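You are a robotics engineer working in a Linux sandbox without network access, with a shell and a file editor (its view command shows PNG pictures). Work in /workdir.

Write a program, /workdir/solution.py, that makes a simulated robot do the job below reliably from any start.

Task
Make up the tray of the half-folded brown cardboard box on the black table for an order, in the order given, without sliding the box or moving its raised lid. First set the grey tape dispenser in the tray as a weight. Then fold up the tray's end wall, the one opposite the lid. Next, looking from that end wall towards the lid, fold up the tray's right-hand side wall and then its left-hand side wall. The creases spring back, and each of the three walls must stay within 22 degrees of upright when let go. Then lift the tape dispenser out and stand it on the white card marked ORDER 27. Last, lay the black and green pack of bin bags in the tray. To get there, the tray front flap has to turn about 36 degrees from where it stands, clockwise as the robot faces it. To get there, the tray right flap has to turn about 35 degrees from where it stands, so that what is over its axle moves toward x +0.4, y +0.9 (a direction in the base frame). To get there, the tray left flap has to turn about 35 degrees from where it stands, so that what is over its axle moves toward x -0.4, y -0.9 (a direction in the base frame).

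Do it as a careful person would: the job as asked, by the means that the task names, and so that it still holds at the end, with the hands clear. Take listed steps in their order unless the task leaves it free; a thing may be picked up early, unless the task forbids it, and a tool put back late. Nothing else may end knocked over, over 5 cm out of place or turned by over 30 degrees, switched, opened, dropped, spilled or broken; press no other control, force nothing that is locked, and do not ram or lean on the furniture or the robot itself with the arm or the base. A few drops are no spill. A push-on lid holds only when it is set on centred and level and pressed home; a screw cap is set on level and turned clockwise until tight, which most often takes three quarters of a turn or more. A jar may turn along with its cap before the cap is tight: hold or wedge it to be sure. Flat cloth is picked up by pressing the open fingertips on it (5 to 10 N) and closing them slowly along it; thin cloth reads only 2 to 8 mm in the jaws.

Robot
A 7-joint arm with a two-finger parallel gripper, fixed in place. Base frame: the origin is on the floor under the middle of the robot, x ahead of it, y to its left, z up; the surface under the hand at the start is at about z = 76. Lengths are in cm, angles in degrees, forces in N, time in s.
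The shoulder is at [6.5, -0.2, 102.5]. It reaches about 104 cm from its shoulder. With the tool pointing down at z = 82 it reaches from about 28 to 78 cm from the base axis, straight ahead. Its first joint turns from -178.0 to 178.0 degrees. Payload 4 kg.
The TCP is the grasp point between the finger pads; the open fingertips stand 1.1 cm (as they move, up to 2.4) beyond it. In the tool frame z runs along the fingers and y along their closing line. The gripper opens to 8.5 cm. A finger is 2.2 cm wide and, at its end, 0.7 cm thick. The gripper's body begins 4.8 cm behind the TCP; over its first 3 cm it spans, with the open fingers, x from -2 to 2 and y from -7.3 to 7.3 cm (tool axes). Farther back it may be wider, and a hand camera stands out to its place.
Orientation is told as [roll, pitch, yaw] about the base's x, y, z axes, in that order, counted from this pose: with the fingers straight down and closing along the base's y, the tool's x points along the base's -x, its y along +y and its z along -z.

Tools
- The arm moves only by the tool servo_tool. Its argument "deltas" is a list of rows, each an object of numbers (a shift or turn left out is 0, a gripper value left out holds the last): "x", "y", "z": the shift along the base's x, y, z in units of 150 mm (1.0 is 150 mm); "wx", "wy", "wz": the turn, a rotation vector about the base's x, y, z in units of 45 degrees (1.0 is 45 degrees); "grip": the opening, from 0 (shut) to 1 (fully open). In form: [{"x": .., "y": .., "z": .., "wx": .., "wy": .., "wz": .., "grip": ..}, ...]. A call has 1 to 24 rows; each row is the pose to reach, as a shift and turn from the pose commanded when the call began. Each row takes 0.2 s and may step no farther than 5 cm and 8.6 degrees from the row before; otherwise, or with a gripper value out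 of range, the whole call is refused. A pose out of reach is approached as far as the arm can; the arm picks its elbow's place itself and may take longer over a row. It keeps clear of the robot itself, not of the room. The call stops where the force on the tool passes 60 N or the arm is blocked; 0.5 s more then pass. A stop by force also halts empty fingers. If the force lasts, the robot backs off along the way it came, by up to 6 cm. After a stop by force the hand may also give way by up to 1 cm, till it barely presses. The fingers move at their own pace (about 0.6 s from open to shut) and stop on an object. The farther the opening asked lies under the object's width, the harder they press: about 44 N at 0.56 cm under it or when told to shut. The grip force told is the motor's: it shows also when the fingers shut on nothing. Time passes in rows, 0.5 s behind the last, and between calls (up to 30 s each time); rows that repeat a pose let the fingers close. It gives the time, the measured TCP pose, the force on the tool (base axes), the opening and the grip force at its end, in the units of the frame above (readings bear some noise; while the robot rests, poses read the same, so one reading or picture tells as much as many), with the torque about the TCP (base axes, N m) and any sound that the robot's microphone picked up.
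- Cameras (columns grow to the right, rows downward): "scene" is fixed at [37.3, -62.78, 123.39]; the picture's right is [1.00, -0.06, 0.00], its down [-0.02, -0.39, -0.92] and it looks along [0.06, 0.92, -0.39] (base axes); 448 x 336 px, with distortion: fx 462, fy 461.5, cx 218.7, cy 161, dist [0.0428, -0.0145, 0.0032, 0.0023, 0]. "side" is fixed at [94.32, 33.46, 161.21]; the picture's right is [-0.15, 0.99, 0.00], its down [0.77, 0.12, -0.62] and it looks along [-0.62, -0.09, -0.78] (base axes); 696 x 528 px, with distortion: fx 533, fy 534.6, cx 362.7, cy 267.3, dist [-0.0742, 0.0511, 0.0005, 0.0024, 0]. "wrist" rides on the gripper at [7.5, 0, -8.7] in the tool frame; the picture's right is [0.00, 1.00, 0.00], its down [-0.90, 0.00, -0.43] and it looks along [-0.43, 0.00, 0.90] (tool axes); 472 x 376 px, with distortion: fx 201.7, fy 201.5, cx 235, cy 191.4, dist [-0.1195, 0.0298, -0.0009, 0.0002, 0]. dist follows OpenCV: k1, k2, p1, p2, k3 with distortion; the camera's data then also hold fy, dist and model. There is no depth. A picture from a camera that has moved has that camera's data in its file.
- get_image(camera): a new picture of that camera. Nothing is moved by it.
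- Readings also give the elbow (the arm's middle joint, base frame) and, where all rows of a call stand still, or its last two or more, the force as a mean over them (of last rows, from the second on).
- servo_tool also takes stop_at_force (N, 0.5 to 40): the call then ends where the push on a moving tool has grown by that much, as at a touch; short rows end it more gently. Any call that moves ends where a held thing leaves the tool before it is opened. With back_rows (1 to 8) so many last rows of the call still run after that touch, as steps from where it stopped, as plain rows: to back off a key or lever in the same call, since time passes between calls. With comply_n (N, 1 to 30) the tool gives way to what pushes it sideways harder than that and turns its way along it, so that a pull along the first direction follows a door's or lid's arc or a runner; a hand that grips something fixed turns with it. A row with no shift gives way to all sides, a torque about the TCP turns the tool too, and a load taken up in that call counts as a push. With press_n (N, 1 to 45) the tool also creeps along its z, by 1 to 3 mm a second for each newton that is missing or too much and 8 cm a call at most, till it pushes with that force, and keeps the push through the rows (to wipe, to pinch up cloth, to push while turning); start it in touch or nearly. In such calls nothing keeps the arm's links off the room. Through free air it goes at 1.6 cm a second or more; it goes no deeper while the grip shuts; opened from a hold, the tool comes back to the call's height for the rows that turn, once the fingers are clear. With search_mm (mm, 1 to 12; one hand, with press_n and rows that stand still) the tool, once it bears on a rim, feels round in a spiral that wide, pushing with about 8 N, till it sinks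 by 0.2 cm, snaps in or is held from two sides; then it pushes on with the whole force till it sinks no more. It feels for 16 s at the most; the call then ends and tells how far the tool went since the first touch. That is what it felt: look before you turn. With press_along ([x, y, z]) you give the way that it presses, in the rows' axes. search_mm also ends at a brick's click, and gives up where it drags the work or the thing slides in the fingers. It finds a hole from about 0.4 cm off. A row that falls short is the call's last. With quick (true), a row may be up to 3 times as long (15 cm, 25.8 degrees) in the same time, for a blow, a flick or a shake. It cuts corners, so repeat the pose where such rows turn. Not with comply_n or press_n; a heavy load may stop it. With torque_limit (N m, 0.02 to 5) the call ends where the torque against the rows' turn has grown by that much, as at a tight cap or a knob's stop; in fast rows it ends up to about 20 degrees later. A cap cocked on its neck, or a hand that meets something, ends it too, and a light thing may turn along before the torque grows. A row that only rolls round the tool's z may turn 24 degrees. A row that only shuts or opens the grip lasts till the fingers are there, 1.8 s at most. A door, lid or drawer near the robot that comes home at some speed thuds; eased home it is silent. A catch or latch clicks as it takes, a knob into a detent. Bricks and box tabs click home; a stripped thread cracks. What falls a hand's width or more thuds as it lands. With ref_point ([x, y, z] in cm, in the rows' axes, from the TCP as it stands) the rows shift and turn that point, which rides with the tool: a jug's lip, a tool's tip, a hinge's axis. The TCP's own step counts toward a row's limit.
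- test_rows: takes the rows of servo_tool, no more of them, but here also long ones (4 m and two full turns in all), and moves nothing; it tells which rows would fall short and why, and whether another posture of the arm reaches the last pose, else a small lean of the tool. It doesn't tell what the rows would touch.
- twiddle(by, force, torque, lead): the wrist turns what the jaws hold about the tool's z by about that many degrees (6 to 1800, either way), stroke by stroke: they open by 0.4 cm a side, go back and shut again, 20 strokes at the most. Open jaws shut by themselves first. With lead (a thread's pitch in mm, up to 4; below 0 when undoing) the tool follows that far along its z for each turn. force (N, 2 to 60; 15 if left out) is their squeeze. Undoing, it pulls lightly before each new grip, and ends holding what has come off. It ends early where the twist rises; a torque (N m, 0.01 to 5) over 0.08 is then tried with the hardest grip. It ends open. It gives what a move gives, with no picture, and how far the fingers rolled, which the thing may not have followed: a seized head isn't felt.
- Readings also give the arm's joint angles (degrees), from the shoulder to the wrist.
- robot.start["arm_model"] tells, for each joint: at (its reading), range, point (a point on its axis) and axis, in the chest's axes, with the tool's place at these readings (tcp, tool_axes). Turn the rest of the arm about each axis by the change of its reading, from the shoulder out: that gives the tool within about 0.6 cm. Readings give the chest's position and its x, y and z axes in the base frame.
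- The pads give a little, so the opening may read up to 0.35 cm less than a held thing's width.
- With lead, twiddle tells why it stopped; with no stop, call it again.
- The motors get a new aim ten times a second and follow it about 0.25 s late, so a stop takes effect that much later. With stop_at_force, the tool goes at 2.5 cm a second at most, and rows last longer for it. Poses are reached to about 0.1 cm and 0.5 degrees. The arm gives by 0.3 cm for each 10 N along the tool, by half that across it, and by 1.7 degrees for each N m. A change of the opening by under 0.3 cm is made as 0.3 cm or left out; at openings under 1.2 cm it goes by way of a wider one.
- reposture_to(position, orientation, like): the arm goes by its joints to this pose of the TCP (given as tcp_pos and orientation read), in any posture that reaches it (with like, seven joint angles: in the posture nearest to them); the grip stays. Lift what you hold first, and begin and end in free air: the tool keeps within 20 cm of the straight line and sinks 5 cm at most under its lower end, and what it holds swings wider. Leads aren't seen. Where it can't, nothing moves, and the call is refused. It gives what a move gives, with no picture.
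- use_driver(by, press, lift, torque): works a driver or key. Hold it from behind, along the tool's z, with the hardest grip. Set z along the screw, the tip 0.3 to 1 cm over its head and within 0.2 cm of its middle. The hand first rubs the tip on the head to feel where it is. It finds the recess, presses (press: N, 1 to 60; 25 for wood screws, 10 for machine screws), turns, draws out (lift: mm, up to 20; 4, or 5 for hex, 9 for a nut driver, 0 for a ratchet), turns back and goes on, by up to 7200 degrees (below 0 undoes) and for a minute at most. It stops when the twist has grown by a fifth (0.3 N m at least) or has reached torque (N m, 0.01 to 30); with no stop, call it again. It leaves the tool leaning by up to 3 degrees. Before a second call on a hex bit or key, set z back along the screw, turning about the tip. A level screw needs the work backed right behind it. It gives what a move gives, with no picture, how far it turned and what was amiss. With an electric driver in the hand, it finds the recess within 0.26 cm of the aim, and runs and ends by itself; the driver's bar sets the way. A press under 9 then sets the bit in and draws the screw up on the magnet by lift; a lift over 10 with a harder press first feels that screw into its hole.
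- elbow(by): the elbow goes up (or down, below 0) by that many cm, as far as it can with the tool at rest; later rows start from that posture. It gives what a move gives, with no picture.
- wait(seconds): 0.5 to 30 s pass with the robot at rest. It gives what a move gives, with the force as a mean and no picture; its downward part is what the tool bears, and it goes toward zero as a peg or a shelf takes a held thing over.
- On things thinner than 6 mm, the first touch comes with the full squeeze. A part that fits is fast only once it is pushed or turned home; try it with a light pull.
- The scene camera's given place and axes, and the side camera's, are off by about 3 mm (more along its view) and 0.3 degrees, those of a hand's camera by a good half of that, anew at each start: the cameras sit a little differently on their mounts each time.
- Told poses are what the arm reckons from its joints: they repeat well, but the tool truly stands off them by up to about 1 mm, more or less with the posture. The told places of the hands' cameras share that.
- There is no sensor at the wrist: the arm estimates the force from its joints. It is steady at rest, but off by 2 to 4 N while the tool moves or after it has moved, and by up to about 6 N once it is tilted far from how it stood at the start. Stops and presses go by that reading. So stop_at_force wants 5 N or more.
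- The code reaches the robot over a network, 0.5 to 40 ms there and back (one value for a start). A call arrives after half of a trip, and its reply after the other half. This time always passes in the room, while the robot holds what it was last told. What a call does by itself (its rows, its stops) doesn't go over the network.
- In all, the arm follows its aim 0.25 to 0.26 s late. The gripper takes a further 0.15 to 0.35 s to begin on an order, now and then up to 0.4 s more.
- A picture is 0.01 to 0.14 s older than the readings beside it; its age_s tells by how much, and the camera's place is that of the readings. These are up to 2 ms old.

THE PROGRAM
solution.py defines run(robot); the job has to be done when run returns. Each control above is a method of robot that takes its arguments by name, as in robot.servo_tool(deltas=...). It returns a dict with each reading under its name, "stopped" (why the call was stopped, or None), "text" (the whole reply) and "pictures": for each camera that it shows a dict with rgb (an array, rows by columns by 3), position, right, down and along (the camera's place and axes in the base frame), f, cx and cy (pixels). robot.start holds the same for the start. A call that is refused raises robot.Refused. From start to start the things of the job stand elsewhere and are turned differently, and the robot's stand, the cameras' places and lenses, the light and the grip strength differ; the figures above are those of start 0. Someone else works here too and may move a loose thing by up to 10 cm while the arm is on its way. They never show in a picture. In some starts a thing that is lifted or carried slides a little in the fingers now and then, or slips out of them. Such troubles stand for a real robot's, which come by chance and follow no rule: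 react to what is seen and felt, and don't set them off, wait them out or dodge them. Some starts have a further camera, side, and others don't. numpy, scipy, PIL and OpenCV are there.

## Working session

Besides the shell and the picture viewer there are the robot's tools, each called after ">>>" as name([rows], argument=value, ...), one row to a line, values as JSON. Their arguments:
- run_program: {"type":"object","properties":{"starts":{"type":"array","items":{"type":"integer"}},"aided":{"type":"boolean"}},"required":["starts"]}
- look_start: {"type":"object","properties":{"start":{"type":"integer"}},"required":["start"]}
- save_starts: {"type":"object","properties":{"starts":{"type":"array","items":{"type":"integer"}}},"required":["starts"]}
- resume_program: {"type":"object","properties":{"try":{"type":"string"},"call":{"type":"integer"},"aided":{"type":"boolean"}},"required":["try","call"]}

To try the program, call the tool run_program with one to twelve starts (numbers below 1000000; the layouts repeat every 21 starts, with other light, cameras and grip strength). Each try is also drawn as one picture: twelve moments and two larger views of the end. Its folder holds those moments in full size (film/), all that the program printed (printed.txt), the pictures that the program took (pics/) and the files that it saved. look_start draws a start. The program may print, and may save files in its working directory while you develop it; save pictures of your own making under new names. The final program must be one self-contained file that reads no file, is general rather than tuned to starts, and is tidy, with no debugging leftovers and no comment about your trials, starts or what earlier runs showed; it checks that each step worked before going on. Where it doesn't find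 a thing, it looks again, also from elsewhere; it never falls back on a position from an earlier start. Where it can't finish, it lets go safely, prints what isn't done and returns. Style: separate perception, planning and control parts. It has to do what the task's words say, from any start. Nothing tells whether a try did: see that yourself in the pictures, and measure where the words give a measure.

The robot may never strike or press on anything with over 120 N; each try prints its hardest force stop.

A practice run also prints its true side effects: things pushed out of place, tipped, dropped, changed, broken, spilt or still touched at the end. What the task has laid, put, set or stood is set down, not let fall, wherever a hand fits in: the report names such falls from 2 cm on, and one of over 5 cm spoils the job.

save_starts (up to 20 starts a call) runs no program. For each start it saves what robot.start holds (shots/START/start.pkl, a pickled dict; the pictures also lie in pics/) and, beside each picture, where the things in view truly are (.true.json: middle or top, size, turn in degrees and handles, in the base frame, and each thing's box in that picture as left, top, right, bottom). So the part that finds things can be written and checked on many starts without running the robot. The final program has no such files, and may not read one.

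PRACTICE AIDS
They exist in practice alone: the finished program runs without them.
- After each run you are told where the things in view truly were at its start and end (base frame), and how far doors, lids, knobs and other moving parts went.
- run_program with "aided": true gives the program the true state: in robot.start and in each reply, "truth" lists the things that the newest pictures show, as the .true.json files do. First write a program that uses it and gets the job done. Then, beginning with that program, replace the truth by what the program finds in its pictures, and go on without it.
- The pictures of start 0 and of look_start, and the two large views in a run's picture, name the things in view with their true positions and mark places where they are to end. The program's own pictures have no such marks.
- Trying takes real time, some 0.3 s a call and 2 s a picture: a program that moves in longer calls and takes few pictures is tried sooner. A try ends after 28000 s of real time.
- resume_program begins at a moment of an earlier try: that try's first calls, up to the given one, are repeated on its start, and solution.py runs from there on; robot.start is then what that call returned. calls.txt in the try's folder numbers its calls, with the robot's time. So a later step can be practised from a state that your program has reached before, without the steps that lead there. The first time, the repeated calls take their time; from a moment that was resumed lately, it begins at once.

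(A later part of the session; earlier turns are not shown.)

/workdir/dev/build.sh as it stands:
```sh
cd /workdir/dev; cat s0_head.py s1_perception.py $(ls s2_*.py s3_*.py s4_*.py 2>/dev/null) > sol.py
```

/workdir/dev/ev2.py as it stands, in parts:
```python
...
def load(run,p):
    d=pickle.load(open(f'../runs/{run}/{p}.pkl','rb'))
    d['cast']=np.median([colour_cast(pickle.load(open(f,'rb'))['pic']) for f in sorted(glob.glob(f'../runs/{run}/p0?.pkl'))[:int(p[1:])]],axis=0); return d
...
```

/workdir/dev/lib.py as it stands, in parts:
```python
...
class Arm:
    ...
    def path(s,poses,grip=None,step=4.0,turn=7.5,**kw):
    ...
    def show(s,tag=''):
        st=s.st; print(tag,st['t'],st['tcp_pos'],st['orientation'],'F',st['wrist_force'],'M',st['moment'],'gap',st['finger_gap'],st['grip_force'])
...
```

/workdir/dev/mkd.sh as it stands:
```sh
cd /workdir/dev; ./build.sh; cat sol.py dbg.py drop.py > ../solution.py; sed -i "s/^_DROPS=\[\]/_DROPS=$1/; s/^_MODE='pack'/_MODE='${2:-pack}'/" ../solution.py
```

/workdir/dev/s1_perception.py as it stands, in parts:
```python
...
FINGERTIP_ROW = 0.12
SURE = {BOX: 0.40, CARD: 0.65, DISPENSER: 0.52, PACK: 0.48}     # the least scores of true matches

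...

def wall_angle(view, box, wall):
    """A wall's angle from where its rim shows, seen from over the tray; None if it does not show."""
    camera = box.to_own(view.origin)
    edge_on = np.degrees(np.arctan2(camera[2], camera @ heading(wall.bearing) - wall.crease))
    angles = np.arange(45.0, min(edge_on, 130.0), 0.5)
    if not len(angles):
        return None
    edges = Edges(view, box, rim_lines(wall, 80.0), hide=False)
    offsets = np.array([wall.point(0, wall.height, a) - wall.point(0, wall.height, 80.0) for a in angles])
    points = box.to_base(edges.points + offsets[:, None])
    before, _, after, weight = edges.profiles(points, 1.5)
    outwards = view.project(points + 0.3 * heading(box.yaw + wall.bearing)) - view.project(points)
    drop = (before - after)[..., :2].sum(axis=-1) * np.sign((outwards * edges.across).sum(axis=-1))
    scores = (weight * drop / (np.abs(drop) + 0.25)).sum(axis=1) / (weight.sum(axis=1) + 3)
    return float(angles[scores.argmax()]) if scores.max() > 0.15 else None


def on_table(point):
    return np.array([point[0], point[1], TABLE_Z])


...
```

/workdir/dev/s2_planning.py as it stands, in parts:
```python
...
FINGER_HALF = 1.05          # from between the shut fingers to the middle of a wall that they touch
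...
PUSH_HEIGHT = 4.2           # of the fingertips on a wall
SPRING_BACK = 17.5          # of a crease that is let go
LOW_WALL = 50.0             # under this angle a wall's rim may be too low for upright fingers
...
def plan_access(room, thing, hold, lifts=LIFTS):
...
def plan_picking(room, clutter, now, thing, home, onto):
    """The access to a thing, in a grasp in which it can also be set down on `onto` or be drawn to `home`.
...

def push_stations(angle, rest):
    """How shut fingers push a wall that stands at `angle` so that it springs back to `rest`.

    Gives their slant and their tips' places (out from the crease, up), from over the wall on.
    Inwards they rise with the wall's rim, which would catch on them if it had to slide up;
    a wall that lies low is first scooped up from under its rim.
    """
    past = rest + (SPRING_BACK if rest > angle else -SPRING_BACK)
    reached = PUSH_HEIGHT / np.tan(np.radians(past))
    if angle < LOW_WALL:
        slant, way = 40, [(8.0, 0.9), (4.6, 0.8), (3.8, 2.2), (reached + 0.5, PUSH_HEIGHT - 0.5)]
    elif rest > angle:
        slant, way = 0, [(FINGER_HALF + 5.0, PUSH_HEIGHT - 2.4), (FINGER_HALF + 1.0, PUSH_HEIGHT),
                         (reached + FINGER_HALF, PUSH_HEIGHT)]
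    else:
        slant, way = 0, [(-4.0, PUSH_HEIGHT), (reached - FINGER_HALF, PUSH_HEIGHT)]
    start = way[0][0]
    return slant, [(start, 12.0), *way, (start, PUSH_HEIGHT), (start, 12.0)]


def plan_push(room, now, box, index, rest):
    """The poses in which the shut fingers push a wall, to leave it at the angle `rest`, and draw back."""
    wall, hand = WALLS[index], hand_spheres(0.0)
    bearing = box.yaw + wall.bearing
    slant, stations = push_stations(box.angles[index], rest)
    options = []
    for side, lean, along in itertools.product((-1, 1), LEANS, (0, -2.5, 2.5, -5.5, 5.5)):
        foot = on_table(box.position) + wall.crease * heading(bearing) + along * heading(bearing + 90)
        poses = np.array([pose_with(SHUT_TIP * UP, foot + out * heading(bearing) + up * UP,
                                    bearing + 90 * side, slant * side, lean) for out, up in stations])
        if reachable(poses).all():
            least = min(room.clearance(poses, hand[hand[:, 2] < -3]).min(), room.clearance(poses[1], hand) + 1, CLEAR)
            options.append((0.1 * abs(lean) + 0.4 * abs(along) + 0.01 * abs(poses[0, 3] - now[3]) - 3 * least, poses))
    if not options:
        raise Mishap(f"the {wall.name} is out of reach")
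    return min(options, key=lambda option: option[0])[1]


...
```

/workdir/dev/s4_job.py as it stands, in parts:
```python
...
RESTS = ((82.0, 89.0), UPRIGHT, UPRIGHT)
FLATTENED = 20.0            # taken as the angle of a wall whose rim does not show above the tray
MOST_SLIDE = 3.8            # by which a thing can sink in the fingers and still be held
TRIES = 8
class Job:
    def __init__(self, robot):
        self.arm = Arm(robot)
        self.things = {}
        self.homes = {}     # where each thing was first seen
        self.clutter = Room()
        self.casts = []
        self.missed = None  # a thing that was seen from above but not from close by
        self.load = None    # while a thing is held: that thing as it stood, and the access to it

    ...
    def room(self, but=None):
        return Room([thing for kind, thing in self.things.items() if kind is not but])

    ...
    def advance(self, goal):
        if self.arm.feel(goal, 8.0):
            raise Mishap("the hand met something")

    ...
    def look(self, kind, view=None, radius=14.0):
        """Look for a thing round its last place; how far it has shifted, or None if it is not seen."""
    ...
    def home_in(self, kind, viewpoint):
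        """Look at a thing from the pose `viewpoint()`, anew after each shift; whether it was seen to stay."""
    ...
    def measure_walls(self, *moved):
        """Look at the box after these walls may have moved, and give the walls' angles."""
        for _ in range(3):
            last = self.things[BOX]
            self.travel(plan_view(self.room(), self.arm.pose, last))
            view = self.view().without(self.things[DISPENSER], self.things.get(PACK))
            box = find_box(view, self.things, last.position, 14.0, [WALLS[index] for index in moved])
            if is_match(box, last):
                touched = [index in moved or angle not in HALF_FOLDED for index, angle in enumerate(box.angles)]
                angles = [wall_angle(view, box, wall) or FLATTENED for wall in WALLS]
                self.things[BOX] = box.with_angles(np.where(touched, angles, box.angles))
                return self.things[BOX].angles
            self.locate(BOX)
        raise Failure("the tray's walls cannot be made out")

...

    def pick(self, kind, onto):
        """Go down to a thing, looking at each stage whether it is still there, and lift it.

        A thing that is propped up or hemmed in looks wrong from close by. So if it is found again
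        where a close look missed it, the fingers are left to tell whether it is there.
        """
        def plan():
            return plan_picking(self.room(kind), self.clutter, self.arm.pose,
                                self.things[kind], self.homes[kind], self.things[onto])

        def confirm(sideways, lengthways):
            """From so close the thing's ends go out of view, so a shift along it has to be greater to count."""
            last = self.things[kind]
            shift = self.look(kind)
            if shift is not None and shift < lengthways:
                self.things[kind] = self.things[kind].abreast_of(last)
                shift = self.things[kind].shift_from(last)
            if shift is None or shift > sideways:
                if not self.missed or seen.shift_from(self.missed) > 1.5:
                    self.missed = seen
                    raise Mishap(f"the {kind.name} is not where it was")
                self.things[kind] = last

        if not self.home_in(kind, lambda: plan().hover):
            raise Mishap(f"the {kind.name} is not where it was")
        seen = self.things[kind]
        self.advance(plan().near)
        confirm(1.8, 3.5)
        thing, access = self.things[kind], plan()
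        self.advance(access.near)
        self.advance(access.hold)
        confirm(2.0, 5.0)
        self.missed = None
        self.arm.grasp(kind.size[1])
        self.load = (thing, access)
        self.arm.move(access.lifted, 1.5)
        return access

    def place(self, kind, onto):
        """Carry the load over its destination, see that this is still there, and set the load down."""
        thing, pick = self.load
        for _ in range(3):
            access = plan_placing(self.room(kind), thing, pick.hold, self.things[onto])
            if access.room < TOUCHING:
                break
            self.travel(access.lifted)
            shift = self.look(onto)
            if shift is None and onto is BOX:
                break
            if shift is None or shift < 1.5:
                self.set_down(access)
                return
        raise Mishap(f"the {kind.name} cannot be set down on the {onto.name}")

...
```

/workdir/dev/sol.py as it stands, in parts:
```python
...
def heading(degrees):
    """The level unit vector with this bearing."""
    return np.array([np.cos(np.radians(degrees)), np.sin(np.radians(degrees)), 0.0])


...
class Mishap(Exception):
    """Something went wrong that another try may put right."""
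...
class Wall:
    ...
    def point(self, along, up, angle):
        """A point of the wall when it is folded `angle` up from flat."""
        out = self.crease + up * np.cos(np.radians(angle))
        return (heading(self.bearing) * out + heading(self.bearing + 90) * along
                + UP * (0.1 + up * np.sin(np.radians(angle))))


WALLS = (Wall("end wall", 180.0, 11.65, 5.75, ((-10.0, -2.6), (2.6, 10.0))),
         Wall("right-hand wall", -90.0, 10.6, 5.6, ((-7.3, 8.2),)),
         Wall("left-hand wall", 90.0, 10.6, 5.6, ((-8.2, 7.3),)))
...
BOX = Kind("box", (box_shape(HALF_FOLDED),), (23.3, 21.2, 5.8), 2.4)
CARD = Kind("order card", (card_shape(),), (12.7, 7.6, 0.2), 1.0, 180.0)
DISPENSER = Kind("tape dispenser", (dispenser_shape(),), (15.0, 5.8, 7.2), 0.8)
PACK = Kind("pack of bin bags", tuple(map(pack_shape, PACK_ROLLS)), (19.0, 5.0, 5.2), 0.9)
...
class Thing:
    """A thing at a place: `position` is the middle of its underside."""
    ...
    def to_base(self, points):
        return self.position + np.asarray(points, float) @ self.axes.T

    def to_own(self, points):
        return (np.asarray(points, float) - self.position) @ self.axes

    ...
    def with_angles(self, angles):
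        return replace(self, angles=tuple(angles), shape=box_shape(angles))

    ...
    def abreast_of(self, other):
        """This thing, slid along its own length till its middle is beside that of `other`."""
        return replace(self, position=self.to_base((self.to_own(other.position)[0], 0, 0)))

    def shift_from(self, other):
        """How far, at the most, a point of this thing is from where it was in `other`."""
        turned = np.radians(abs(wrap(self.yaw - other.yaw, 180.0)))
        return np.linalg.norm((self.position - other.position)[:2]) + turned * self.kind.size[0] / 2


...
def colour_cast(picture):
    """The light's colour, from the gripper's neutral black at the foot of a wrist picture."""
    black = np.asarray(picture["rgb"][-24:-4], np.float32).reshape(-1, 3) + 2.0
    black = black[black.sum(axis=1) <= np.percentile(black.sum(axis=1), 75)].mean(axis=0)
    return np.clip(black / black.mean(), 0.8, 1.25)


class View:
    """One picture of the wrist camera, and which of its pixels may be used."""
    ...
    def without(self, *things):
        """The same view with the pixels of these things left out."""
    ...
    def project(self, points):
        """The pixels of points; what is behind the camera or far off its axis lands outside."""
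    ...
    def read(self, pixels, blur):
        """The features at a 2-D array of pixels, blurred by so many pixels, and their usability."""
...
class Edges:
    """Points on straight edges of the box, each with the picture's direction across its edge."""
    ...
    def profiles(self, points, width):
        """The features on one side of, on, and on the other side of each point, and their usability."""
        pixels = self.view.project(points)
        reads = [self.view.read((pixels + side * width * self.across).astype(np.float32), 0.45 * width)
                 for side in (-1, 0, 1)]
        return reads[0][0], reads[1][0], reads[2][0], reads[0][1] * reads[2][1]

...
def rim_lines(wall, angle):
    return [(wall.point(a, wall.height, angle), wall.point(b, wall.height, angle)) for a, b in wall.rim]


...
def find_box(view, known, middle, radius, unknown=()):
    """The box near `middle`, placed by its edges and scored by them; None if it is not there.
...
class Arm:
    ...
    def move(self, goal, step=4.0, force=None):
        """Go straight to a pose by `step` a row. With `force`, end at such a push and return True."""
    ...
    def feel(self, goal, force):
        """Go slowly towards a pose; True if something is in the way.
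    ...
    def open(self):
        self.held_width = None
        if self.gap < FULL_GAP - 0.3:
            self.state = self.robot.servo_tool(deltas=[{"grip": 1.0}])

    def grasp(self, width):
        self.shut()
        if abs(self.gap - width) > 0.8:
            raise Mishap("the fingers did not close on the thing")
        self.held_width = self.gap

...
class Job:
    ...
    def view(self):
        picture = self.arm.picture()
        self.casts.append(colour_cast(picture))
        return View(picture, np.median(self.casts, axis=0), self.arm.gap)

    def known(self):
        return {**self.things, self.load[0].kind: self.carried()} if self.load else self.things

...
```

View /workdir/view/a.png

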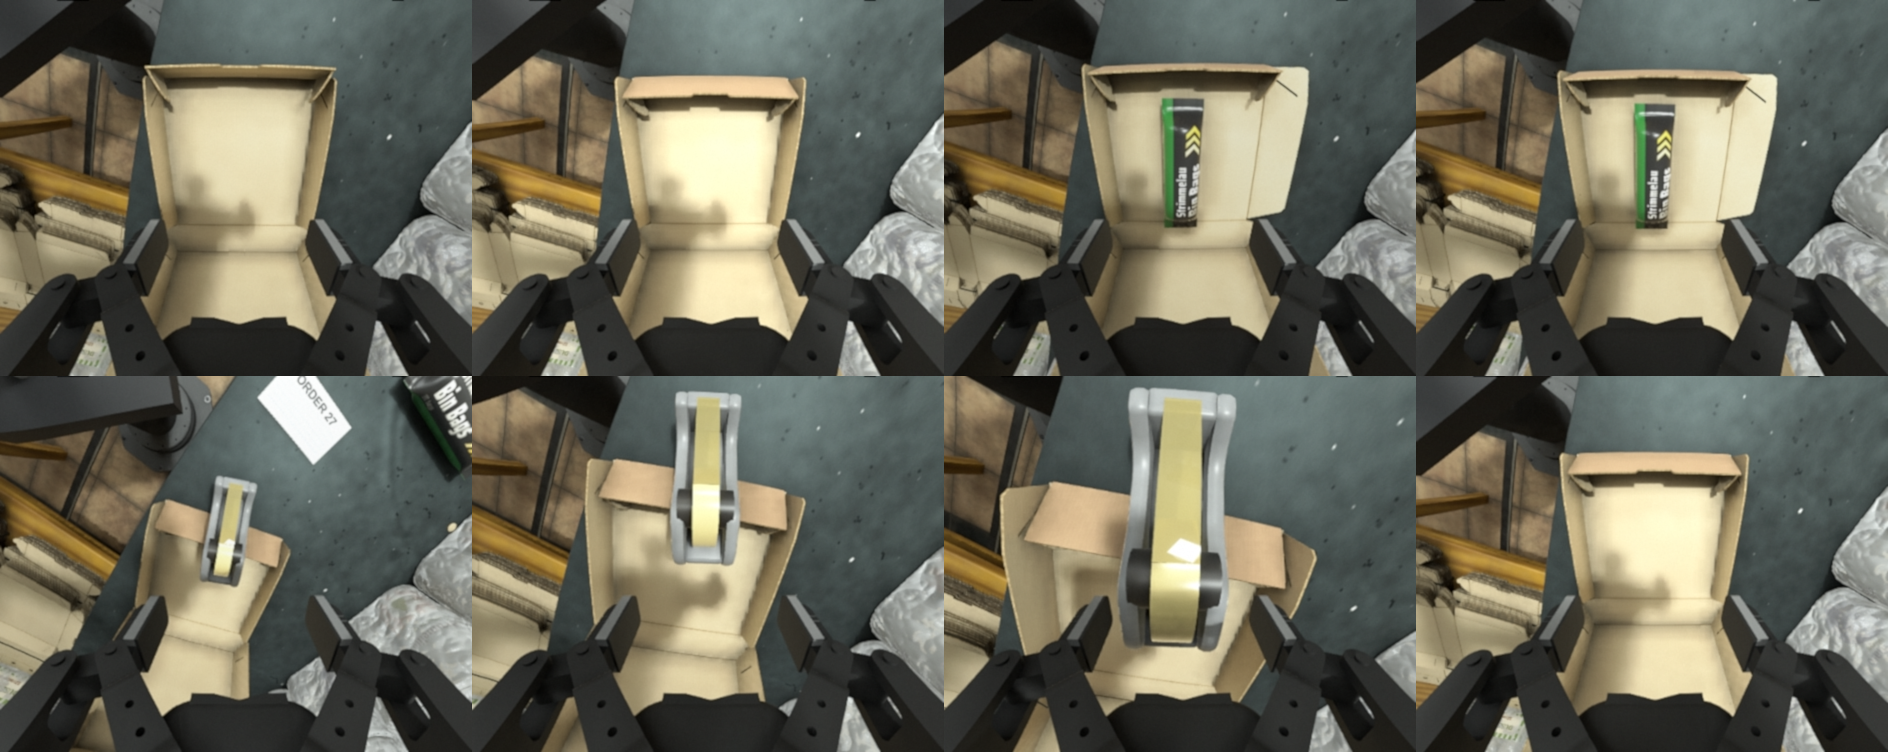

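```bash
cd /workdir/dev; ./build.sh; cat > evw.py <<'E'
from sol import *
import pickle,glob,re,sys,os
K={k.name:k for k in (BOX,CARD,DISPENSER,PACK)}
def cases():
    out=[]
    for run in sorted(glob.glob('../runs/0[1-9]*')):
        try: L=open(run+'/log.txt').read()
        except OSError: continue
        ms=re.findall(r'(p\d+) box .*\n.*WALL \(([^)]*)\) \[([^\]]*)\] \[([^\]]*)\]',L)
        if not ms: continue
        try:
            if 'known' not in pickle.load(open(run+'/p01.pkl','rb')): continue
            c=np.median([colour_cast(pickle.load(open(f,'rb'))['pic']) for f in sorted(glob.glob(run+'/p*.pkl'))[:8]],axis=0)
        except Exception: continue
        for p,mv,meas,true in ms:
            d=pickle.load(open(f'{run}/{p}.pkl','rb')); known={}
            for n,(pos,y,A,i) in d['known'].items():
                k=K[n]; th=Thing(k,k.shapes[0],pos,y); known[k]=th.with_angles(A) if k is BOX else th
            v=View(d['pic'],c,d['gap']).without(known.get(DISPENSER),known.get(PACK))
            b=find_box(v,known,known[BOX].position,14.,[WALLS[int(i)] for i in mv.split(',') if i.strip()])
            out.append((run[8:]+'/'+p,c,(b.position,b.yaw,b.angles),eval('['+true+']'),{n:(v_[0],v_[1]) for n,v_ in d['known'].items()}))
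    return out
if not os.path.exists('evw.pkl'): pickle.dump(cases(),open('evw.pkl','wb'))
C=pickle.load(open('evw.pkl','rb'))
def get(case):
    f,c,(p,y,A),true,kn=case; d=pickle.load(open(f'../runs/{f}.pkl','rb'))
    th=[Thing(K[n],K[n].shapes[0],*kn[n]) for n in (DISPENSER.name,PACK.name) if n in kn]
    return View(d['pic'],c,d['gap']).without(*th),Thing(BOX,BOX.shapes[0],p,y).with_angles(A),true
def inward(view,box,wall,width):
    camera = box.to_own(view.origin)
    edge_on = np.degrees(np.arctan2(camera[2], camera @ heading(wall.bearing) - wall.crease))
    angles=np.arange(edge_on+3,165,0.5)
    edges = Edges(view, box, rim_lines(wall, 80.0), hide=False)
    offsets = np.array([wall.point(0, wall.height, a) - wall.point(0, wall.height, 80.0) for a in angles])
    points = box.to_base(edges.points + offsets[:, None])
    before, _, after, weight = edges.profiles(points, width)
    outwards = view.project(points + 0.3 * heading(box.yaw + wall.bearing)) - view.project(points)
    drop = (before - after)[..., 2] * np.sign((outwards * edges.across).sum(axis=-1))
    scores = (weight * drop / (np.abs(drop) + 0.05)).sum(axis=1) / (weight.sum(axis=1) + 3)
    return scores.max(),angles[scores.argmax()],edge_on
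if __name__=='__main__':
    print(len(C)); R=[]
    for case in C:
        v,b,true=get(case)
        for i,w in enumerate(WALLS):
            if true[i] is not None: R.append((case[0],i,true[i],*inward(v,b,w,2.5)))
    for r in sorted(R,key=lambda r:-r[3])[:25]: print(r[0],r[1],r[2],np.round(r[3:],2))
    print('edge-on of end wall',np.percentile([r[5] for r in R if r[1]==0],[0,10,50,100]).round())
    for r in R:
        if r[2]>96: print(' in',r[0],r[1],r[2],np.round(r[3:],2))
E
time OMP_NUM_THREADS=1 python3 evw.py
```

```text
235
046_start168/p65 0 116.1 [  0.4  120.59  96.09]
044_start168/p58 0 102.6 [ 0.4 98.6 95.6]
044_start168/p62 0 102.6 [  0.39 103.37  95.87]
044_start168/p64 0 102.6 [  0.39 104.87  95.87]
044_start168/p59 0 102.6 [  0.39 102.55  96.55]
044_start168/p61 0 102.6 [  0.39 103.    96.  ]
044_start168/p63 0 102.6 [  0.39 104.07  96.07]
044_start168/p57 0 102.6 [  0.37 100.39  97.39]
044_start168/p60 0 102.6 [  0.36 103.02  96.02]
014_start14/p10 2 54.9 [  0.35 112.71 109.71]
018_start38/p11 2 54.9 [  0.35 112.39 109.39]
014_start14/p13 2 88.9 [  0.33 120.58 109.58]
022_start51/p11 2 54.9 [  0.32 113.04 109.54]
018_start38/p12 2 54.9 [  0.28 112.41 109.41]
021_start28/p10 2 90.5 [  0.28 117.79 109.79]
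020_start28/p10 2 90.5 [  0.28 117.26 109.76]
022_start40/p10 2 54.9 [  0.27 115.35 109.85]
014_start14/p26 2 88.7 [  0.27 122.67 109.67]
018_start38/p10 2 54.9 [  0.26 113.51 109.51]
014_start14/p12 2 88.9 [  0.25 125.61 109.61]
018_start38/p14 2 93.1 [  0.25 121.39 108.89]
021_start28/p19 2 90.1 [  0.25 116.52 109.52]
014_start14/p11 2 54.9 [  0.24 115.21 109.71]
020_start28/p23 0 15.6 [ 0.24 98.38 95.38]
020_start28/p17 0 15.6 [ 0.24 98.97 95.97]
edge-on of end wall [ 94.  95.  96. 100.]
 in 044_start168/p56 0 102.6 [2.0000e-02 1.1903e+02 9.5530e+01]
 in 044_start168/p57 0 102.6 [  0.37 100.39  97.39]
 in 044_start168/p58 0 102.6 [ 0.4 98.6 95.6]
 in 044_start168/p59 0 102.6 [  0.39 102.55  96.55]
 in 044_start168/p60 0 102.6 [  0.36 103.02  96.02]
 in 044_start168/p61 0 102.6 [  0.39 103.    96.  ]
 in 044_start168/p62 0 102.6 [  0.39 103.37  95.87]
 in 044_start168/p63 0 102.6 [  0.39 104.07  96.07]
 in 044_start168/p64 0 102.6 [  0.39 104.87  95.87]
 in 046_start168/p65 0 116.1 [  0.4  120.59  96.09]
real	4m39.372s
user	4m27.119s
sys	0m7.955s
```

```bash
cd /workdir/dev; cat > evw2.py <<'E'
from evw import *
R=[]
for case in C:
    v,b,true=get(case)
    for i,w in enumerate(WALLS):
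        if true[i] is None: continue
        cam=b.to_own(v.origin); eo=np.degrees(np.arctan2(cam[2], cam @ heading(w.bearing) - w.crease))
        pts=b.to_base([[w.point(a,w.height,eo+8) for a in np.linspace(-7,7,15)]])
        f,u=v.read(v.project(pts),1.0); f=f[u>0]
        if len(f)>3: R.append((case[0],i,true[i],*np.median(f,axis=0),np.median(f[:,2]/np.maximum(f[:,1],0.05)),len(f)))
pickle.dump(R,open('evw2.pkl','wb'))
for r in sorted(R,key=lambda r:r[6])[:22]: print(r[0],r[1],r[2],np.round(r[3:],3))
for i in range(3): print(i,np.percentile([r[6] for r in R if r[1]==i and r[2]<96],[0,2,10,50,90]).round(2))
E
time OMP_NUM_THREADS=1 python3 evw2.py
```

```text
046_start168/p65 0 116.1 [ 1.291e+00  1.290e-01 -1.000e-02 -7.700e-02  1.500e+01]
018_start38/p14 2 93.1 [1.24e+00 1.37e-01 1.20e-02 8.90e-02 1.50e+01]
018_start38/p13 1 87.9 [1.233e+00 1.380e-01 1.300e-02 9.200e-02 1.500e+01]
018_start38/p14 1 87.9 [1.254e+00 1.380e-01 1.300e-02 9.300e-02 1.500e+01]
018_start38/p13 2 93.1 [1.244e+00 1.380e-01 1.300e-02 9.400e-02 1.500e+01]
044_start168/p64 0 102.6 [ 1.249  0.174  0.018  0.101 15.   ]
018_start38/p27 2 92.9 [1.218e+00 1.370e-01 1.400e-02 1.020e-01 1.500e+01]
018_start38/p27 1 87.8 [1.231e+00 1.370e-01 1.400e-02 1.020e-01 1.500e+01]
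018_start38/p12 1 88.1 [ 1.243  0.136  0.015  0.106 15.   ]
018_start28/p21 2 91.0 [ 1.242  0.132  0.015  0.108 15.   ]
018_start28/p20 2 91.0 [1.269e+00 1.300e-01 1.400e-02 1.100e-01 1.500e+01]
018_start28/p20 0 78.2 [ 1.255  0.13   0.015  0.11  15.   ]
018_start28/p19 0 78.2 [ 1.215  0.136  0.015  0.112 15.   ]
018_start28/p21 0 78.2 [ 1.232  0.131  0.015  0.113 15.   ]
018_start38/p10 1 54.9 [ 1.279  0.136  0.015  0.114 15.   ]
044_start168/p63 0 102.6 [ 1.215  0.182  0.021  0.114 15.   ]
018_start38/p11 0 83.4 [ 1.098  0.176  0.022  0.116 15.   ]
018_start28/p20 1 85.1 [ 1.266  0.136  0.016  0.118 15.   ]
018_start28/p46 1 84.6 [ 1.265  0.136  0.016  0.119 15.   ]
018_start28/p19 1 85.3 [ 1.242  0.134  0.016  0.119 15.   ]
018_start28/p21 1 85.1 [ 1.244  0.134  0.017  0.123 15.   ]
018_start28/p46 2 90.4 [ 1.262  0.133  0.016  0.125 15.   ]
0 [0.11 0.13 0.17 0.2  0.27]
1 [0.09 0.12 0.15 0.21 0.29]
2 [0.09 0.12 0.18 0.25 0.38]
real	0m9.005s
user	0m7.123s
sys	0m1.701s
```

```bash
cd /workdir; python3 - <<'E'
p='dev/s1_perception.py'; s=open(p).read()
old=s[s.index('def wall_angle'):s.index('def on_table')]
new=old.replace('''    """A wall's angle from where its rim shows, seen from over the tray; None if it does not show."""''',
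'''    """A wall's angle from where its rim shows, seen from over the tray.

    A flattened wall shows no rim, and one that leans in past the camera shows only its crease.
    """''')
new=new.replace('''    if not len(angles):
        return None
''','''    if not len(angles):
        return FLATTENED
''')
new=new.replace('''    return float(angles[scores.argmax()]) if scores.max() > 0.15 else None
''','''    angle = float(angles[scores.argmax()]) if scores.max() > 0.15 else FLATTENED
    return FOLDED_IN if angle > max(edge_on - 2.0, 92.0) else angle
''')
s=s.replace(old,new)
s=s.replace('''SURE = {''','''FLATTENED, FOLDED_IN = 20.0, 120.0      # taken as the angles of walls whose rims do not show
SURE = {''')
open(p,'w').write(s)

p='dev/s2_planning.py'; s=open(p).read()
old=s[s.index('def push_stations'):s.index('def plan_push')]
new='''def push_stations(angle, rest):
    """How shut fingers push a wall that stands at `angle` so that it springs back to `rest`.

    Gives their slant and their tips' places (out from the crease, up), from over the wall on.
    They rise with the wall's rim, which would catch on them if it had to slide up;
    a wall that lies low is first scooped up from under its rim.
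    """
    side = 1 if rest > angle else -1
    reached = PUSH_HEIGHT / np.tan(np.radians(rest + side * SPRING_BACK))
    if angle < LOW_WALL:
        slant, way = 40, [(8.0, 0.9), (4.6, 0.8), (3.8, 2.2), (reached + 0.5, PUSH_HEIGHT - 0.5)]
    else:
        slant, way = 0, [(side * (FINGER_HALF + 5.0), PUSH_HEIGHT - 2.4), (side * (FINGER_HALF + 1.0), PUSH_HEIGHT),
                         (reached + side * FINGER_HALF, PUSH_HEIGHT)]
    start = way[0][0]
    return slant, [(start, 12.0), *way, (start, PUSH_HEIGHT), (start, 12.0)]


'''
s=s.replace(old,new); open(p,'w').write(s)

p='dev/s4_job.py'; s=open(p).read()
s=s.replace('''FLATTENED = 20.0            # taken as the angle of a wall whose rim does not show above the tray
''','')
s=s.replace("wall_angle(view, box, wall) or FLATTENED for","wall_angle(view, box, wall) for")
old=s[s.index('    def pick(self, kind, onto):'):s.index('    def place(self, kind, onto):')]
new='''    def pick(self, kind, onto):
        """Go down to a thing, looking at each stage whether it is still there, and lift it.

        A thing that is propped up looks wrong from close by and may meet the hand early. So if it
        is found again where it was doubted before, the fingers are left to tell whether it is there.
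        """
        def plan():
            return plan_picking(self.room(kind), self.clutter, self.arm.pose,
                                self.things[kind], self.homes[kind], self.things[onto])

        def doubt(trouble):
            if not self.doubted or seen.shift_from(self.doubted) > 1.5:
                self.doubted = seen
                raise Mishap(trouble)

        def confirm(sideways, lengthways):
            """From so close the thing's ends go out of view, so a shift along it has to be greater to count."""
            last = self.things[kind]
            shift = self.look(kind)
            if shift is not None and shift < lengthways:
                self.things[kind] = self.things[kind].abreast_of(last)
                shift = self.things[kind].shift_from(last)
            if shift is None or shift > sideways:
                doubt(f"the {kind.name} is not where it was")
                self.things[kind] = last

        if not self.home_in(kind, lambda: plan().hover):
            raise Mishap(f"the {kind.name} is not where it was")
        seen = self.things[kind]
        self.advance(plan().near)
        confirm(1.8, 3.5)
        thing, access = self.things[kind], plan()
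        self.advance(access.near)
        if self.arm.feel(access.hold, 8.0):
            doubt("the hand met something")
            access = plan_access(self.room(kind), thing, self.arm.pose)
        confirm(2.0, 5.0)
        self.doubted = None
        self.arm.grasp(kind.size[1])
        self.load = (thing, access)
        self.arm.move(access.lifted, 1.5)
        return access

'''
s=s.replace(old,new)
s=s.replace('''        self.missed = None  # a thing that was seen from above but not from close by
''','''        self.doubted = None     # a thing as it was seen before the last way down to it was broken off
''').replace("self.homes = {}     #","self.homes = {}         #").replace("self.load = None    #","self.load = None        #")
open(p,'w').write(s)
E
cd dev; ./build.sh; OMP_NUM_THREADS=1 python3 - <<'E'
from evw import *
R=[]
for case in C:
    v,b,true=get(case)
    for i,w in enumerate(WALLS):
        if true[i] is not None: R.append((case[0],i,true[i],wall_angle(v,b,w)))
for r in R:
    if r[3]>100 or r[2]>96: print(r)
print('max normal end-wall reading',max(r[3] for r in R if r[1]==0 and r[2]<96))
E
cd ..; bash dev/mkd.sh "[(-14,3,33),(-9,2,20),(-11.5,2.5,27)]" out
```

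```text
('044_start168/p56', 0, 102.6, 85.5)
('044_start168/p57', 0, 102.6, 93.5)
('044_start168/p58', 0, 102.6, 90.5)
('044_start168/p59', 0, 102.6, 120.0)
('044_start168/p60', 0, 102.6, 120.0)
('044_start168/p61', 0, 102.6, 120.0)
('044_start168/p62', 0, 102.6, 120.0)
('044_start168/p63', 0, 102.6, 120.0)
('044_start168/p64', 0, 102.6, 120.0)
('046_start168/p65', 0, 116.1, 120.0)
max normal end-wall reading 88.0
```

>>> resume_program(try="040_start168", call=64, aided=true)

```text
start 168: the program ran to its end; ended at 404 s after 125 calls; force stops 0; side effects: tape was dropped, not set down; picture: runs/047_start168/film.png
truly, at the start (base frame, cm): tape dispenser middle [64.3, -0.7, 79.6], turned 45.0 degrees; half-folded box middle [44.5, 23.3, 76.1], turned -25.0 degrees; tray front flap middle [32.5, 29.0, 78.4], turned to 54.0 degrees (shut 90.0, open 0.0); tray right flap middle [38.9, 12.5, 78.4], turned to 55.0 degrees (shut 90.0, open 0.0); tray left flap middle [49.3, 34.6, 78.4], turned to 55.0 degrees (shut 90.0, open 0.0); order card middle [20.5, 41.7, 76.1], turned 45.0 degrees; roll of bin bags middle [22.7, 62.2, 78.6], turned 45.0 degrees; lid right corner tab middle [55.9, 6.0, 100.7], turned to 85.4 degrees (shut 85.0, open 0.0); lid right flap middle [54.6, 5.1, 88.5], turned to 73.0 degrees (shut 73.0, open 0.0); lid front flap middle [61.2, 15.6, 100.0], turned to 74.0 degrees (shut 74.0, open 0.0); lid right back tab middle [52.6, 5.5, 77.6], turned to 87.7 degrees (shut 88.0, open 0.0); lid top flap middle [62.3, 15.1, 87.4], turned to 82.0 degrees (shut 82.0, open 0.0); cardboard scrap middle [77.1, -16.1, 76.1], turned -45.0 degrees; cardboard disc middle [80.3, -11.1, 76.1], turned -45.0 degrees; lid back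 flap middle [57.9, 17.1, 76.1], turned to -0.0 degrees (shut 98.0, open 0.0); cardboard disc middle [80.8, -9.2, 76.1], turned -45.0 degrees
truly, at the end (base frame, cm): tape dispenser middle [41.2, 25.9, 82.8], turned -3.0 degrees; half-folded box middle [45.2, 22.8, 76.1], turned -24.0 degrees; tray front flap middle [36.3, 26.8, 78.1], turned to 132.7 degrees (shut 90.0, open 0.0); tray right flap middle [40.4, 13.2, 78.9], turned to 87.2 degrees (shut 90.0, open 0.0); tray left flap middle [49.2, 33.0, 78.8], turned to 84.1 degrees (shut 90.0, open 0.0); order card middle [20.4, 41.6, 76.1], turned 45.0 degrees; roll of bin bags middle [22.7, 62.2, 78.6], turned 45.0 degrees; lid front flap middle [62.0, 15.3, 100.0], turned to 74.0 degrees (shut 74.0, open 0.0); lid right corner tab middle [56.8, 5.7, 100.7], turned to 85.4 degrees (shut 85.0, open 0.0); lid left corner tab middle [65.7, 25.6, 100.7], turned to 85.4 degrees (shut 85.0, open 0.0); lid right flap middle [55.6, 4.8, 88.5], turned to 73.0 degrees (shut 73.0, open 0.0); lid top flap middle [63.1, 14.9, 87.4], turned to 82.0 degrees (shut 82.0, open 0.0); lid left flap middle [65.6, 27.2, 88.5], turned to 73.0 degrees (shut 73.0, open 0.0); tray right corner tab middle [33.8, 17.5, 77.7], turned to 119.0 degrees (shut 90.0, open 0.0); tray left corner tab middle [41.5, 34.9, 77.7], turned to 119.2 degrees (shut 90.0, open 0.0); lid right back tab middle [53.6, 5.2, 77.6], turned to 87.7 degrees (shut 88.0, open 0.0)
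truly, parts that move: tray front flap turns from 90 (shut) to 0 (open) degrees: 54 at the start, 54 to 132.9 on the way, 132.7 at the end; tray right flap turns from 90 (shut) to 0 (open) degrees: 55 at the start, 55 to 87.9 on the way, 87.2 at the end; tray left flap turns from 90 (shut) to 0 (open) degrees: 55 at the start, 55 to 88.3 on the way, 84.1 at the end; lid right corner tab turns from 85 (shut) to 0 (open) degrees: 85.4 at the start, 85.4 to 85.4 on the way, 85.4 at the end; lid right flap turns from 73 (shut) to 0 (open) degrees: 73 at the start, 73 to 73 on the way, 73 at the end; lid front flap turns from 74 (shut) to 0 (open) degrees: 74 at the start, 74 to 74 on the way, 74 at the end; lid right back tab turns from 88 (shut) to 0 (open) degrees: 87.7 at the start, 87.7 to 87.7 on the way, 87.7 at the end; lid top flap turns from 82 (shut) to 0 (open) degrees: 82 at the start, 82 to 82 on the way, 82 at the end
Trying again: test drop.
Trying again: the thing slipped out of the fingers.
Trying again: test drop.
Stopped, because the tape dispenser was not found.
Not done: drop (-9, 2, 20); drop (-11.5, 2.5, 27).
```

```bash
cd /workdir; grep -E 'STATE|WALL|MOVED|INHAND' runs/047_start168/log.txt | cut -c1-200 | sed 's/pack .* walls/walls/' | head -70
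```

```text
[213.3 #19] INHAND tape d [ 0.5 -0.   0.5] tilt 0 gap 5.8 at [44.1 23.6 88.7]
[216.0 #21] INHAND tape d [ 0.5 -1.5 -6.4] tilt 19 gap 8.53 at [32.7 32.9 81.8]
[217.6 #23] STATE DROPPED (-14, 3, 33) walls [132.8, 87.8, 84.1] disp [-14.8   3.7   5.7] 43 19 box [44.5, 23.3, 76.1] -25.0
[244.1 #38] MOVED tape d [32.7 32.9 81.8] -> [32.3 33.5 81.7] 19.0 17 tcp [29.7, 32.44, 78.97]
[246.7 #39] INHAND tape d [-2.9 -0.1  2.7] tilt 16 gap 5.83 at [32.5 33.5 90.7]
[253.4 #42] INHAND tape d [-3.4  0.   2.4] tilt 7 gap 5.8 at [21.  41.9 80.8]
[255.6 #44] MOVED tape d [21.  41.9 80.8] -> [21.4 42.3 79.8] 45.0 0 tcp [18.58, 39.57, 78.44]
[264.4 #50] WALL (0,) [91.0, 88.5, 72.0] [115.9, 87.6, 83.4]
[264.4 #50] STATE END walls [115.9, 87.6, 83.4] disp [-29.    7.3   3.7] 70 0 box [44.6, 23.4, 76.1] -25.0
[283.4 #61] INHAND tape d [ 0.  -0.1  0.7] tilt 0 gap 5.8 at [21.3 42.3 88.7]
[319.6 #80] MOVED half-f [44.6 23.3 76.1] -> [44.6 23.5 76.1] -25.0 0 tcp [45.06, 22.84, 79.05]
[321.6 #81] MOVED half-f [44.6 23.5 76.1] -> [44.9 23.1 76.1] -24.0 0 tcp [45.18, 22.94, 87.93]
[321.6 #81] INHAND tape d [ 0.6  0.2 -8.1] tilt 0 gap 0.0 at [45.8 22.8 79.8]
[346.4 #96] INHAND tape d [-0.   0.   0.8] tilt 1 gap 5.8 at [45.9 22.9 88.7]
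[348.9 #98] MOVED half-f [44.9 23.1 76.1] -> [45.2 22.8 76.1] -24.0 0 tcp [37.6, 28.64, 88.22]
[348.9 #98] INHAND tape d [ 3.9 -2.4 -5.4] tilt 26 gap 8.53 at [41.2 25.9 82.8]
[350.4 #100] STATE DROPPED (-9, 2, 20) walls [132.7, 87.2, 84.1] disp [-4.9  1.2  6.7] 21 26 box [45.2, 22.8, 76.1] -24.0
```

```bash
cd /workdir; grep -v '  mv' runs/047_start168/log.txt | cut -c1-120 | grep -B6 -A1 'WALL'; grep -v '  mv' runs/047_start168/log.txt | cut -c1-120 | tail -22;  python3 - <<'E'
from PIL import Image
import pickle,re
L=open('/workdir/runs/047_start168/log.txt').read()
p=re.findall(r'(p\d+) box .*\n.*WALL',L)[0]
ps=re.findall(r'(p\d+) tape',L[L.rindex('STATE DROPPED'):])
ims=[Image.fromarray(pickle.load(open(f'/workdir/runs/047_start168/{n}.pkl','rb'))['pic']['rgb']) for n in [p]+sorted(set(ps))[:3]]
W,H=ims[0].size
s=Image.new('RGB',(W*4,H))
for i,im in enumerate(ims): s.paste(im,(i%4*W,i//4*H))
s.save('/workdir/view/a.png')
E
```

```text
[253.4 #42] stop stopped in row 20: the force on the tool changed by as much as was ask [18.54, 39.49, 78.43] F [-1.3, 1
[254.4 #43] stop stopped in row 1: the force on the tool changed by as much as was aske [18.54, 39.47, 78.43] F [-2.2, 1
[255.6 #44] MOVED tape d [21.  41.9 80.8] -> [21.4 42.3 79.8] 45.0 0 tcp [18.58, 39.57, 78.44]
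[260.0 #48] p16 tape disp 0.74 err 0.2 -0.1 0 h 26 0.5s
[260.0 #48] p16 order car 0.33 err 0.0 0.2 -0 h 26 0.3s
[264.4 #50] p17 box 0.39 err 0.4 -0.4 -1 h 20 1.0s
[264.4 #50] WALL (0,) [91.0, 88.5, 72.0] [115.9, 87.6, 83.4]
[264.4 #50] STATE END pack [-36.2  25.9   2.5] yaw 70 tilt 2 walls [115.9, 87.6, 83.4] disp [-29.    7.3   3.7] 70 0 box
[321.6 #81] INHAND tape d [ 0.6  0.2 -8.1] tilt 0 gap 0.0 at [45.8 22.8 79.8]
[321.6 #81] stop stopped in row 6: the held thing left the tool; the commanded pose is  [45.18, 22.94, 87.93] F [-0.7, -
[327.0 #85] p28 order car 0.83 err 0.2 0.2 -1 h 26 0.2s
[329.5 #87] p29 tape disp 0.76 err 0.2 0.0 -1 h 26 1.0s
[331.8 #89] p30 tape disp 0.73 err 0.1 0.1 -1 h 17 1.0s
[336.7 #91] p31 tape disp 0.76 err 0.1 0.1 -1 h 9 1.1s
[341.9 #94] p32 tape disp 0.77 err -0.0 0.1 -1 h 3 1.0s
[346.4 #96] INHAND tape d [-0.   0.   0.8] tilt 1 gap 5.8 at [45.9 22.9 88.7]
[348.9 #98] MOVED half-f [44.9 23.1 76.1] -> [45.2 22.8 76.1] -24.0 0 tcp [37.6, 28.64, 88.22]
[348.9 #98] INHAND tape d [ 3.9 -2.4 -5.4] tilt 26 gap 8.53 at [41.2 25.9 82.8]
[350.4 #100] STATE DROPPED (-9, 2, 20) pack [-36.6  26.8   2.5] yaw 69 tilt 2 walls [132.7, 87.2, 84.1] disp [-4.9  1.2 
[354.1 #103] p34 order car 0.83 err 0.1 0.1 0 h 26 0.3s
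[356.3 #105] p35 tape disp 0.45 err 1.6 -0.7 7 h 26 1.0s
[365.9 #111] p38 tape disp 0.55 err 1.3 -1.3 12 h 38 2.0s
[365.9 #111] p38 tape disp 0.48 err -21.1 -4.5 -7 h 38 2.0s
[365.9 #111] p38 tape disp 0.60 err 26.8 -7.6 -110 h 38 2.3s
[375.3 #113] p39 tape disp 0.36 err -15.6 -2.2 139 h 26 1.1s
[386.4 #121] p43 tape disp 0.64 err 1.3 -1.4 13 h 38 1.9s
[386.4 #121] p43 tape disp 0.52 err -25.7 -1.0 -172 h 38 2.0s
[386.4 #121] p43 tape disp 0.66 err 26.5 -16.2 -113 h 38 2.1s
[386.4 #121] p43 tape disp 0.56 err 24.3 -8.9 57 h 38 1.8s
[398.1 #123] p44 tape disp 0.51 err -16.1 -3.3 148 h 26 1.0s
```

View /workdir/view/a.png

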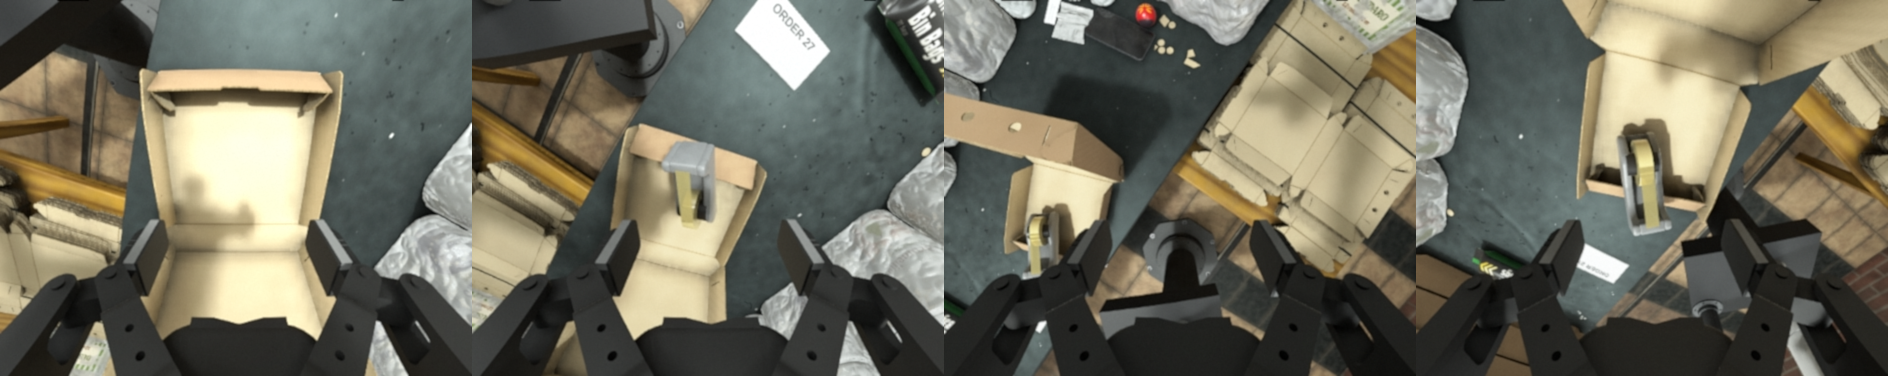

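```bash
cd /workdir; python3 - <<'E'
import re,glob,numpy as np
A=[]
for f in sorted(glob.glob('runs/0[1-9]*/log.txt')):
    for mv,m,t in re.findall(r'WALL \(([^)]*)\) \[([^\]]*)\] \[([^\]]*)\]',open(f).read()):
        m,t=eval('['+m+']'),eval('['+t+']')
        if None not in t: A.append(m+t)
A=np.array(A); up=(A[:,4]>75)&(A[:,5]>75)&(A[:,3]<96)&(A[:,3]>65); first=(A[:,4]<60)&(A[:,3]>65)
print(len(A),'all up: end read',np.percentile(A[up,0],[0,50,90,99,100]),'true',np.percentile(A[up,3],[0,50,90,100]),'err',np.percentile(A[up,0]-A[up,3],[0,5,50,95,100]).round(1))
print('first fold: read',np.percentile(A[first,0],[0,50,90,100]),'true',np.percentile(A[first,3],[0,50,90,100]))
print('sides read',np.percentile(A[up][:,1:3],[0,1,50,99,100]))
E
```

```text
AttributeError: 'float' object has no attribute 'rint'

The above exception was the direct cause of the following exception:

Traceback (most recent call last):
  File "<stdin>", line 8, in <module>
TypeError: loop of ufunc does not support argument 0 of type float which has no callable rint method
```

```bash
cd /workdir; python3 - <<'E'
import re,glob,numpy as np
A=[]
for f in sorted(glob.glob('runs/0[1-9]*/log.txt')):
    for mv,m,t in re.findall(r'WALL \(([^)]*)\) \[([^\]]*)\] \[([^\]]*)\]',open(f).read()):
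        m,t=eval('['+m+']'),eval('['+t+']')
        if None not in t+m: A.append(m+t)
A=np.array(A,float); up=(A[:,4]>75)&(A[:,5]>75)&(A[:,3]<96)&(A[:,3]>65); first=(A[:,4]<60)&(A[:,3]>65)
print(len(A),'all up: end read',np.percentile(A[up,0],[0,50,90,99,100]),'true',np.percentile(A[up,3],[0,50,90,100]),'err',np.percentile(A[up,0]-A[up,3],[0,5,50,95,100]).round(1))
print('first fold: read',np.percentile(A[first,0],[0,50,90,100]),'true',np.percentile(A[first,3],[0,50,90,100]))
print('sides read',np.percentile(A[up][:,1:3],[0,1,50,99,100]))
E
```

```text
235 all up: end read [76.5 81.  84.  87.5 88. ] true [76.6 79.4 81.6 88.5] err [-2.3 -0.6  1.4  4.4  5.6]
first fold: read [80.5 84.  86.1 87. ] true [80.1 83.5 86.2 86.6]
sides read [82.5   83.    87.5   91.685 92.5  ]
```

```bash
cd /workdir; sed -i 's/return FOLDED_IN if angle > max(edge_on - 2.0, 92.0) else angle/return FOLDED_IN if angle > max(edge_on - 6.0, 90.0) else angle/' dev/s1_perception.py
bash dev/mkd.sh "[(-14,3,33),(-15,3,35)]" out
```

```text
(no output)
```

>>> resume_program(try="040_start168", call=64, aided=true)

```text
start 168: the program ran to its end; ended at 765 s after 313 calls; force stops 0; side effects: none; picture: runs/048_start168/film.png
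truly, at the start (base frame, cm): tape dispenser middle [64.3, -0.7, 79.6], turned 45.0 degrees; half-folded box middle [44.5, 23.3, 76.1], turned -25.0 degrees; tray front flap middle [32.5, 29.0, 78.4], turned to 54.0 degrees (shut 90.0, open 0.0); tray right flap middle [38.9, 12.5, 78.4], turned to 55.0 degrees (shut 90.0, open 0.0); tray left flap middle [49.3, 34.6, 78.4], turned to 55.0 degrees (shut 90.0, open 0.0); order card middle [20.5, 41.7, 76.1], turned 45.0 degrees; roll of bin bags middle [22.7, 62.2, 78.6], turned 45.0 degrees; lid right corner tab middle [55.9, 6.0, 100.7], turned to 85.4 degrees (shut 85.0, open 0.0); lid right flap middle [54.6, 5.1, 88.5], turned to 73.0 degrees (shut 73.0, open 0.0); lid front flap middle [61.2, 15.6, 100.0], turned to 74.0 degrees (shut 74.0, open 0.0); lid right back tab middle [52.6, 5.5, 77.6], turned to 87.7 degrees (shut 88.0, open 0.0); lid top flap middle [62.3, 15.1, 87.4], turned to 82.0 degrees (shut 82.0, open 0.0); cardboard scrap middle [77.1, -16.1, 76.1], turned -45.0 degrees; cardboard disc middle [80.3, -11.1, 76.1], turned -45.0 degrees; lid back flap middle [57.9, 17.1, 76.1], turned to -0.0 degrees (shut 98.0, open 0.0); cardboard disc middle [80.8, -9.2, 76.1], turned -45.0 degrees
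truly, at the end (base frame, cm): tape dispenser middle [44.9, 23.3, 79.8], turned -25.0 degrees; half-folded box middle [44.7, 23.4, 76.1], turned -25.0 degrees; tray front flap middle [35.3, 27.9, 78.6], turned to 115.7 degrees (shut 90.0, open 0.0); tray right flap middle [39.6, 13.9, 78.9], turned to 86.3 degrees (shut 90.0, open 0.0); tray left flap middle [48.9, 33.4, 78.9], turned to 85.6 degrees (shut 90.0, open 0.0); order card middle [20.5, 41.5, 76.1], turned 44.0 degrees; roll of bin bags middle [22.7, 62.2, 78.6], turned 45.0 degrees; lid front flap middle [61.3, 15.6, 100.0], turned to 74.0 degrees (shut 74.0, open 0.0); lid right corner tab middle [55.9, 6.1, 100.7], turned to 85.4 degrees (shut 85.0, open 0.0); lid left corner tab middle [65.2, 25.8, 100.7], turned to 85.4 degrees (shut 85.0, open 0.0); lid right flap middle [54.7, 5.2, 88.5], turned to 73.0 degrees (shut 73.0, open 0.0); lid top flap middle [62.4, 15.1, 87.4], turned to 82.0 degrees (shut 82.0, open 0.0); lid left flap middle [65.1, 27.3, 88.5], turned to 73.0 degrees (shut 73.0, open 0.0); tray right corner tab middle [32.6, 18.6, 78.6], turned to 118.4 degrees (shut 90.0, open 0.0); tray left corner tab middle [40.7, 35.9, 78.6], turned to 118.7 degrees (shut 90.0, open 0.0); lid back flap middle [58.1, 17.1, 76.1], turned to 0.0 degrees (shut 98.0, open 0.0)
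truly, parts that move: tray front flap turns from 90 (shut) to 0 (open) degrees: 54 at the start, 54 to 133.8 on the way, 115.7 at the end; tray right flap turns from 90 (shut) to 0 (open) degrees: 55 at the start, 55 to 87.9 on the way, 86.3 at the end; tray left flap turns from 90 (shut) to 0 (open) degrees: 55 at the start, 55 to 88.3 on the way, 85.6 at the end; lid right corner tab turns from 85 (shut) to 0 (open) degrees: 85.4 at the start, 85.4 to 85.4 on the way, 85.4 at the end; lid right flap turns from 73 (shut) to 0 (open) degrees: 73 at the start, 73 to 73 on the way, 73 at the end; lid front flap turns from 74 (shut) to 0 (open) degrees: 74 at the start, 74 to 74 on the way, 74 at the end; lid right back tab turns from 88 (shut) to 0 (open) degrees: 87.7 at the start, 87.7 to 87.7 on the way, 87.7 at the end; lid top flap turns from 82 (shut) to 0 (open) degrees: 82 at the start, 82 to 82 on the way, 82 at the end
Trying again: test drop.
Trying again: a wall has been knocked down.
Trying again: the hand met something.
Trying again: the hand met something.
Trying again: the hand met something.
Trying again: the thing slipped out of the fingers.
Trying again: test drop.
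Trying again: a wall has been knocked down.
Trying again: the hand met something.
Trying again: the hand met something.
Trying again: the hand met something.
Trying again: the hand met something.
Trying again: the hand met something.
Trying again: the hand met something.
Stopped, because the end wall does not stay upright.
Not done: drop (-15, 3, 35).
```

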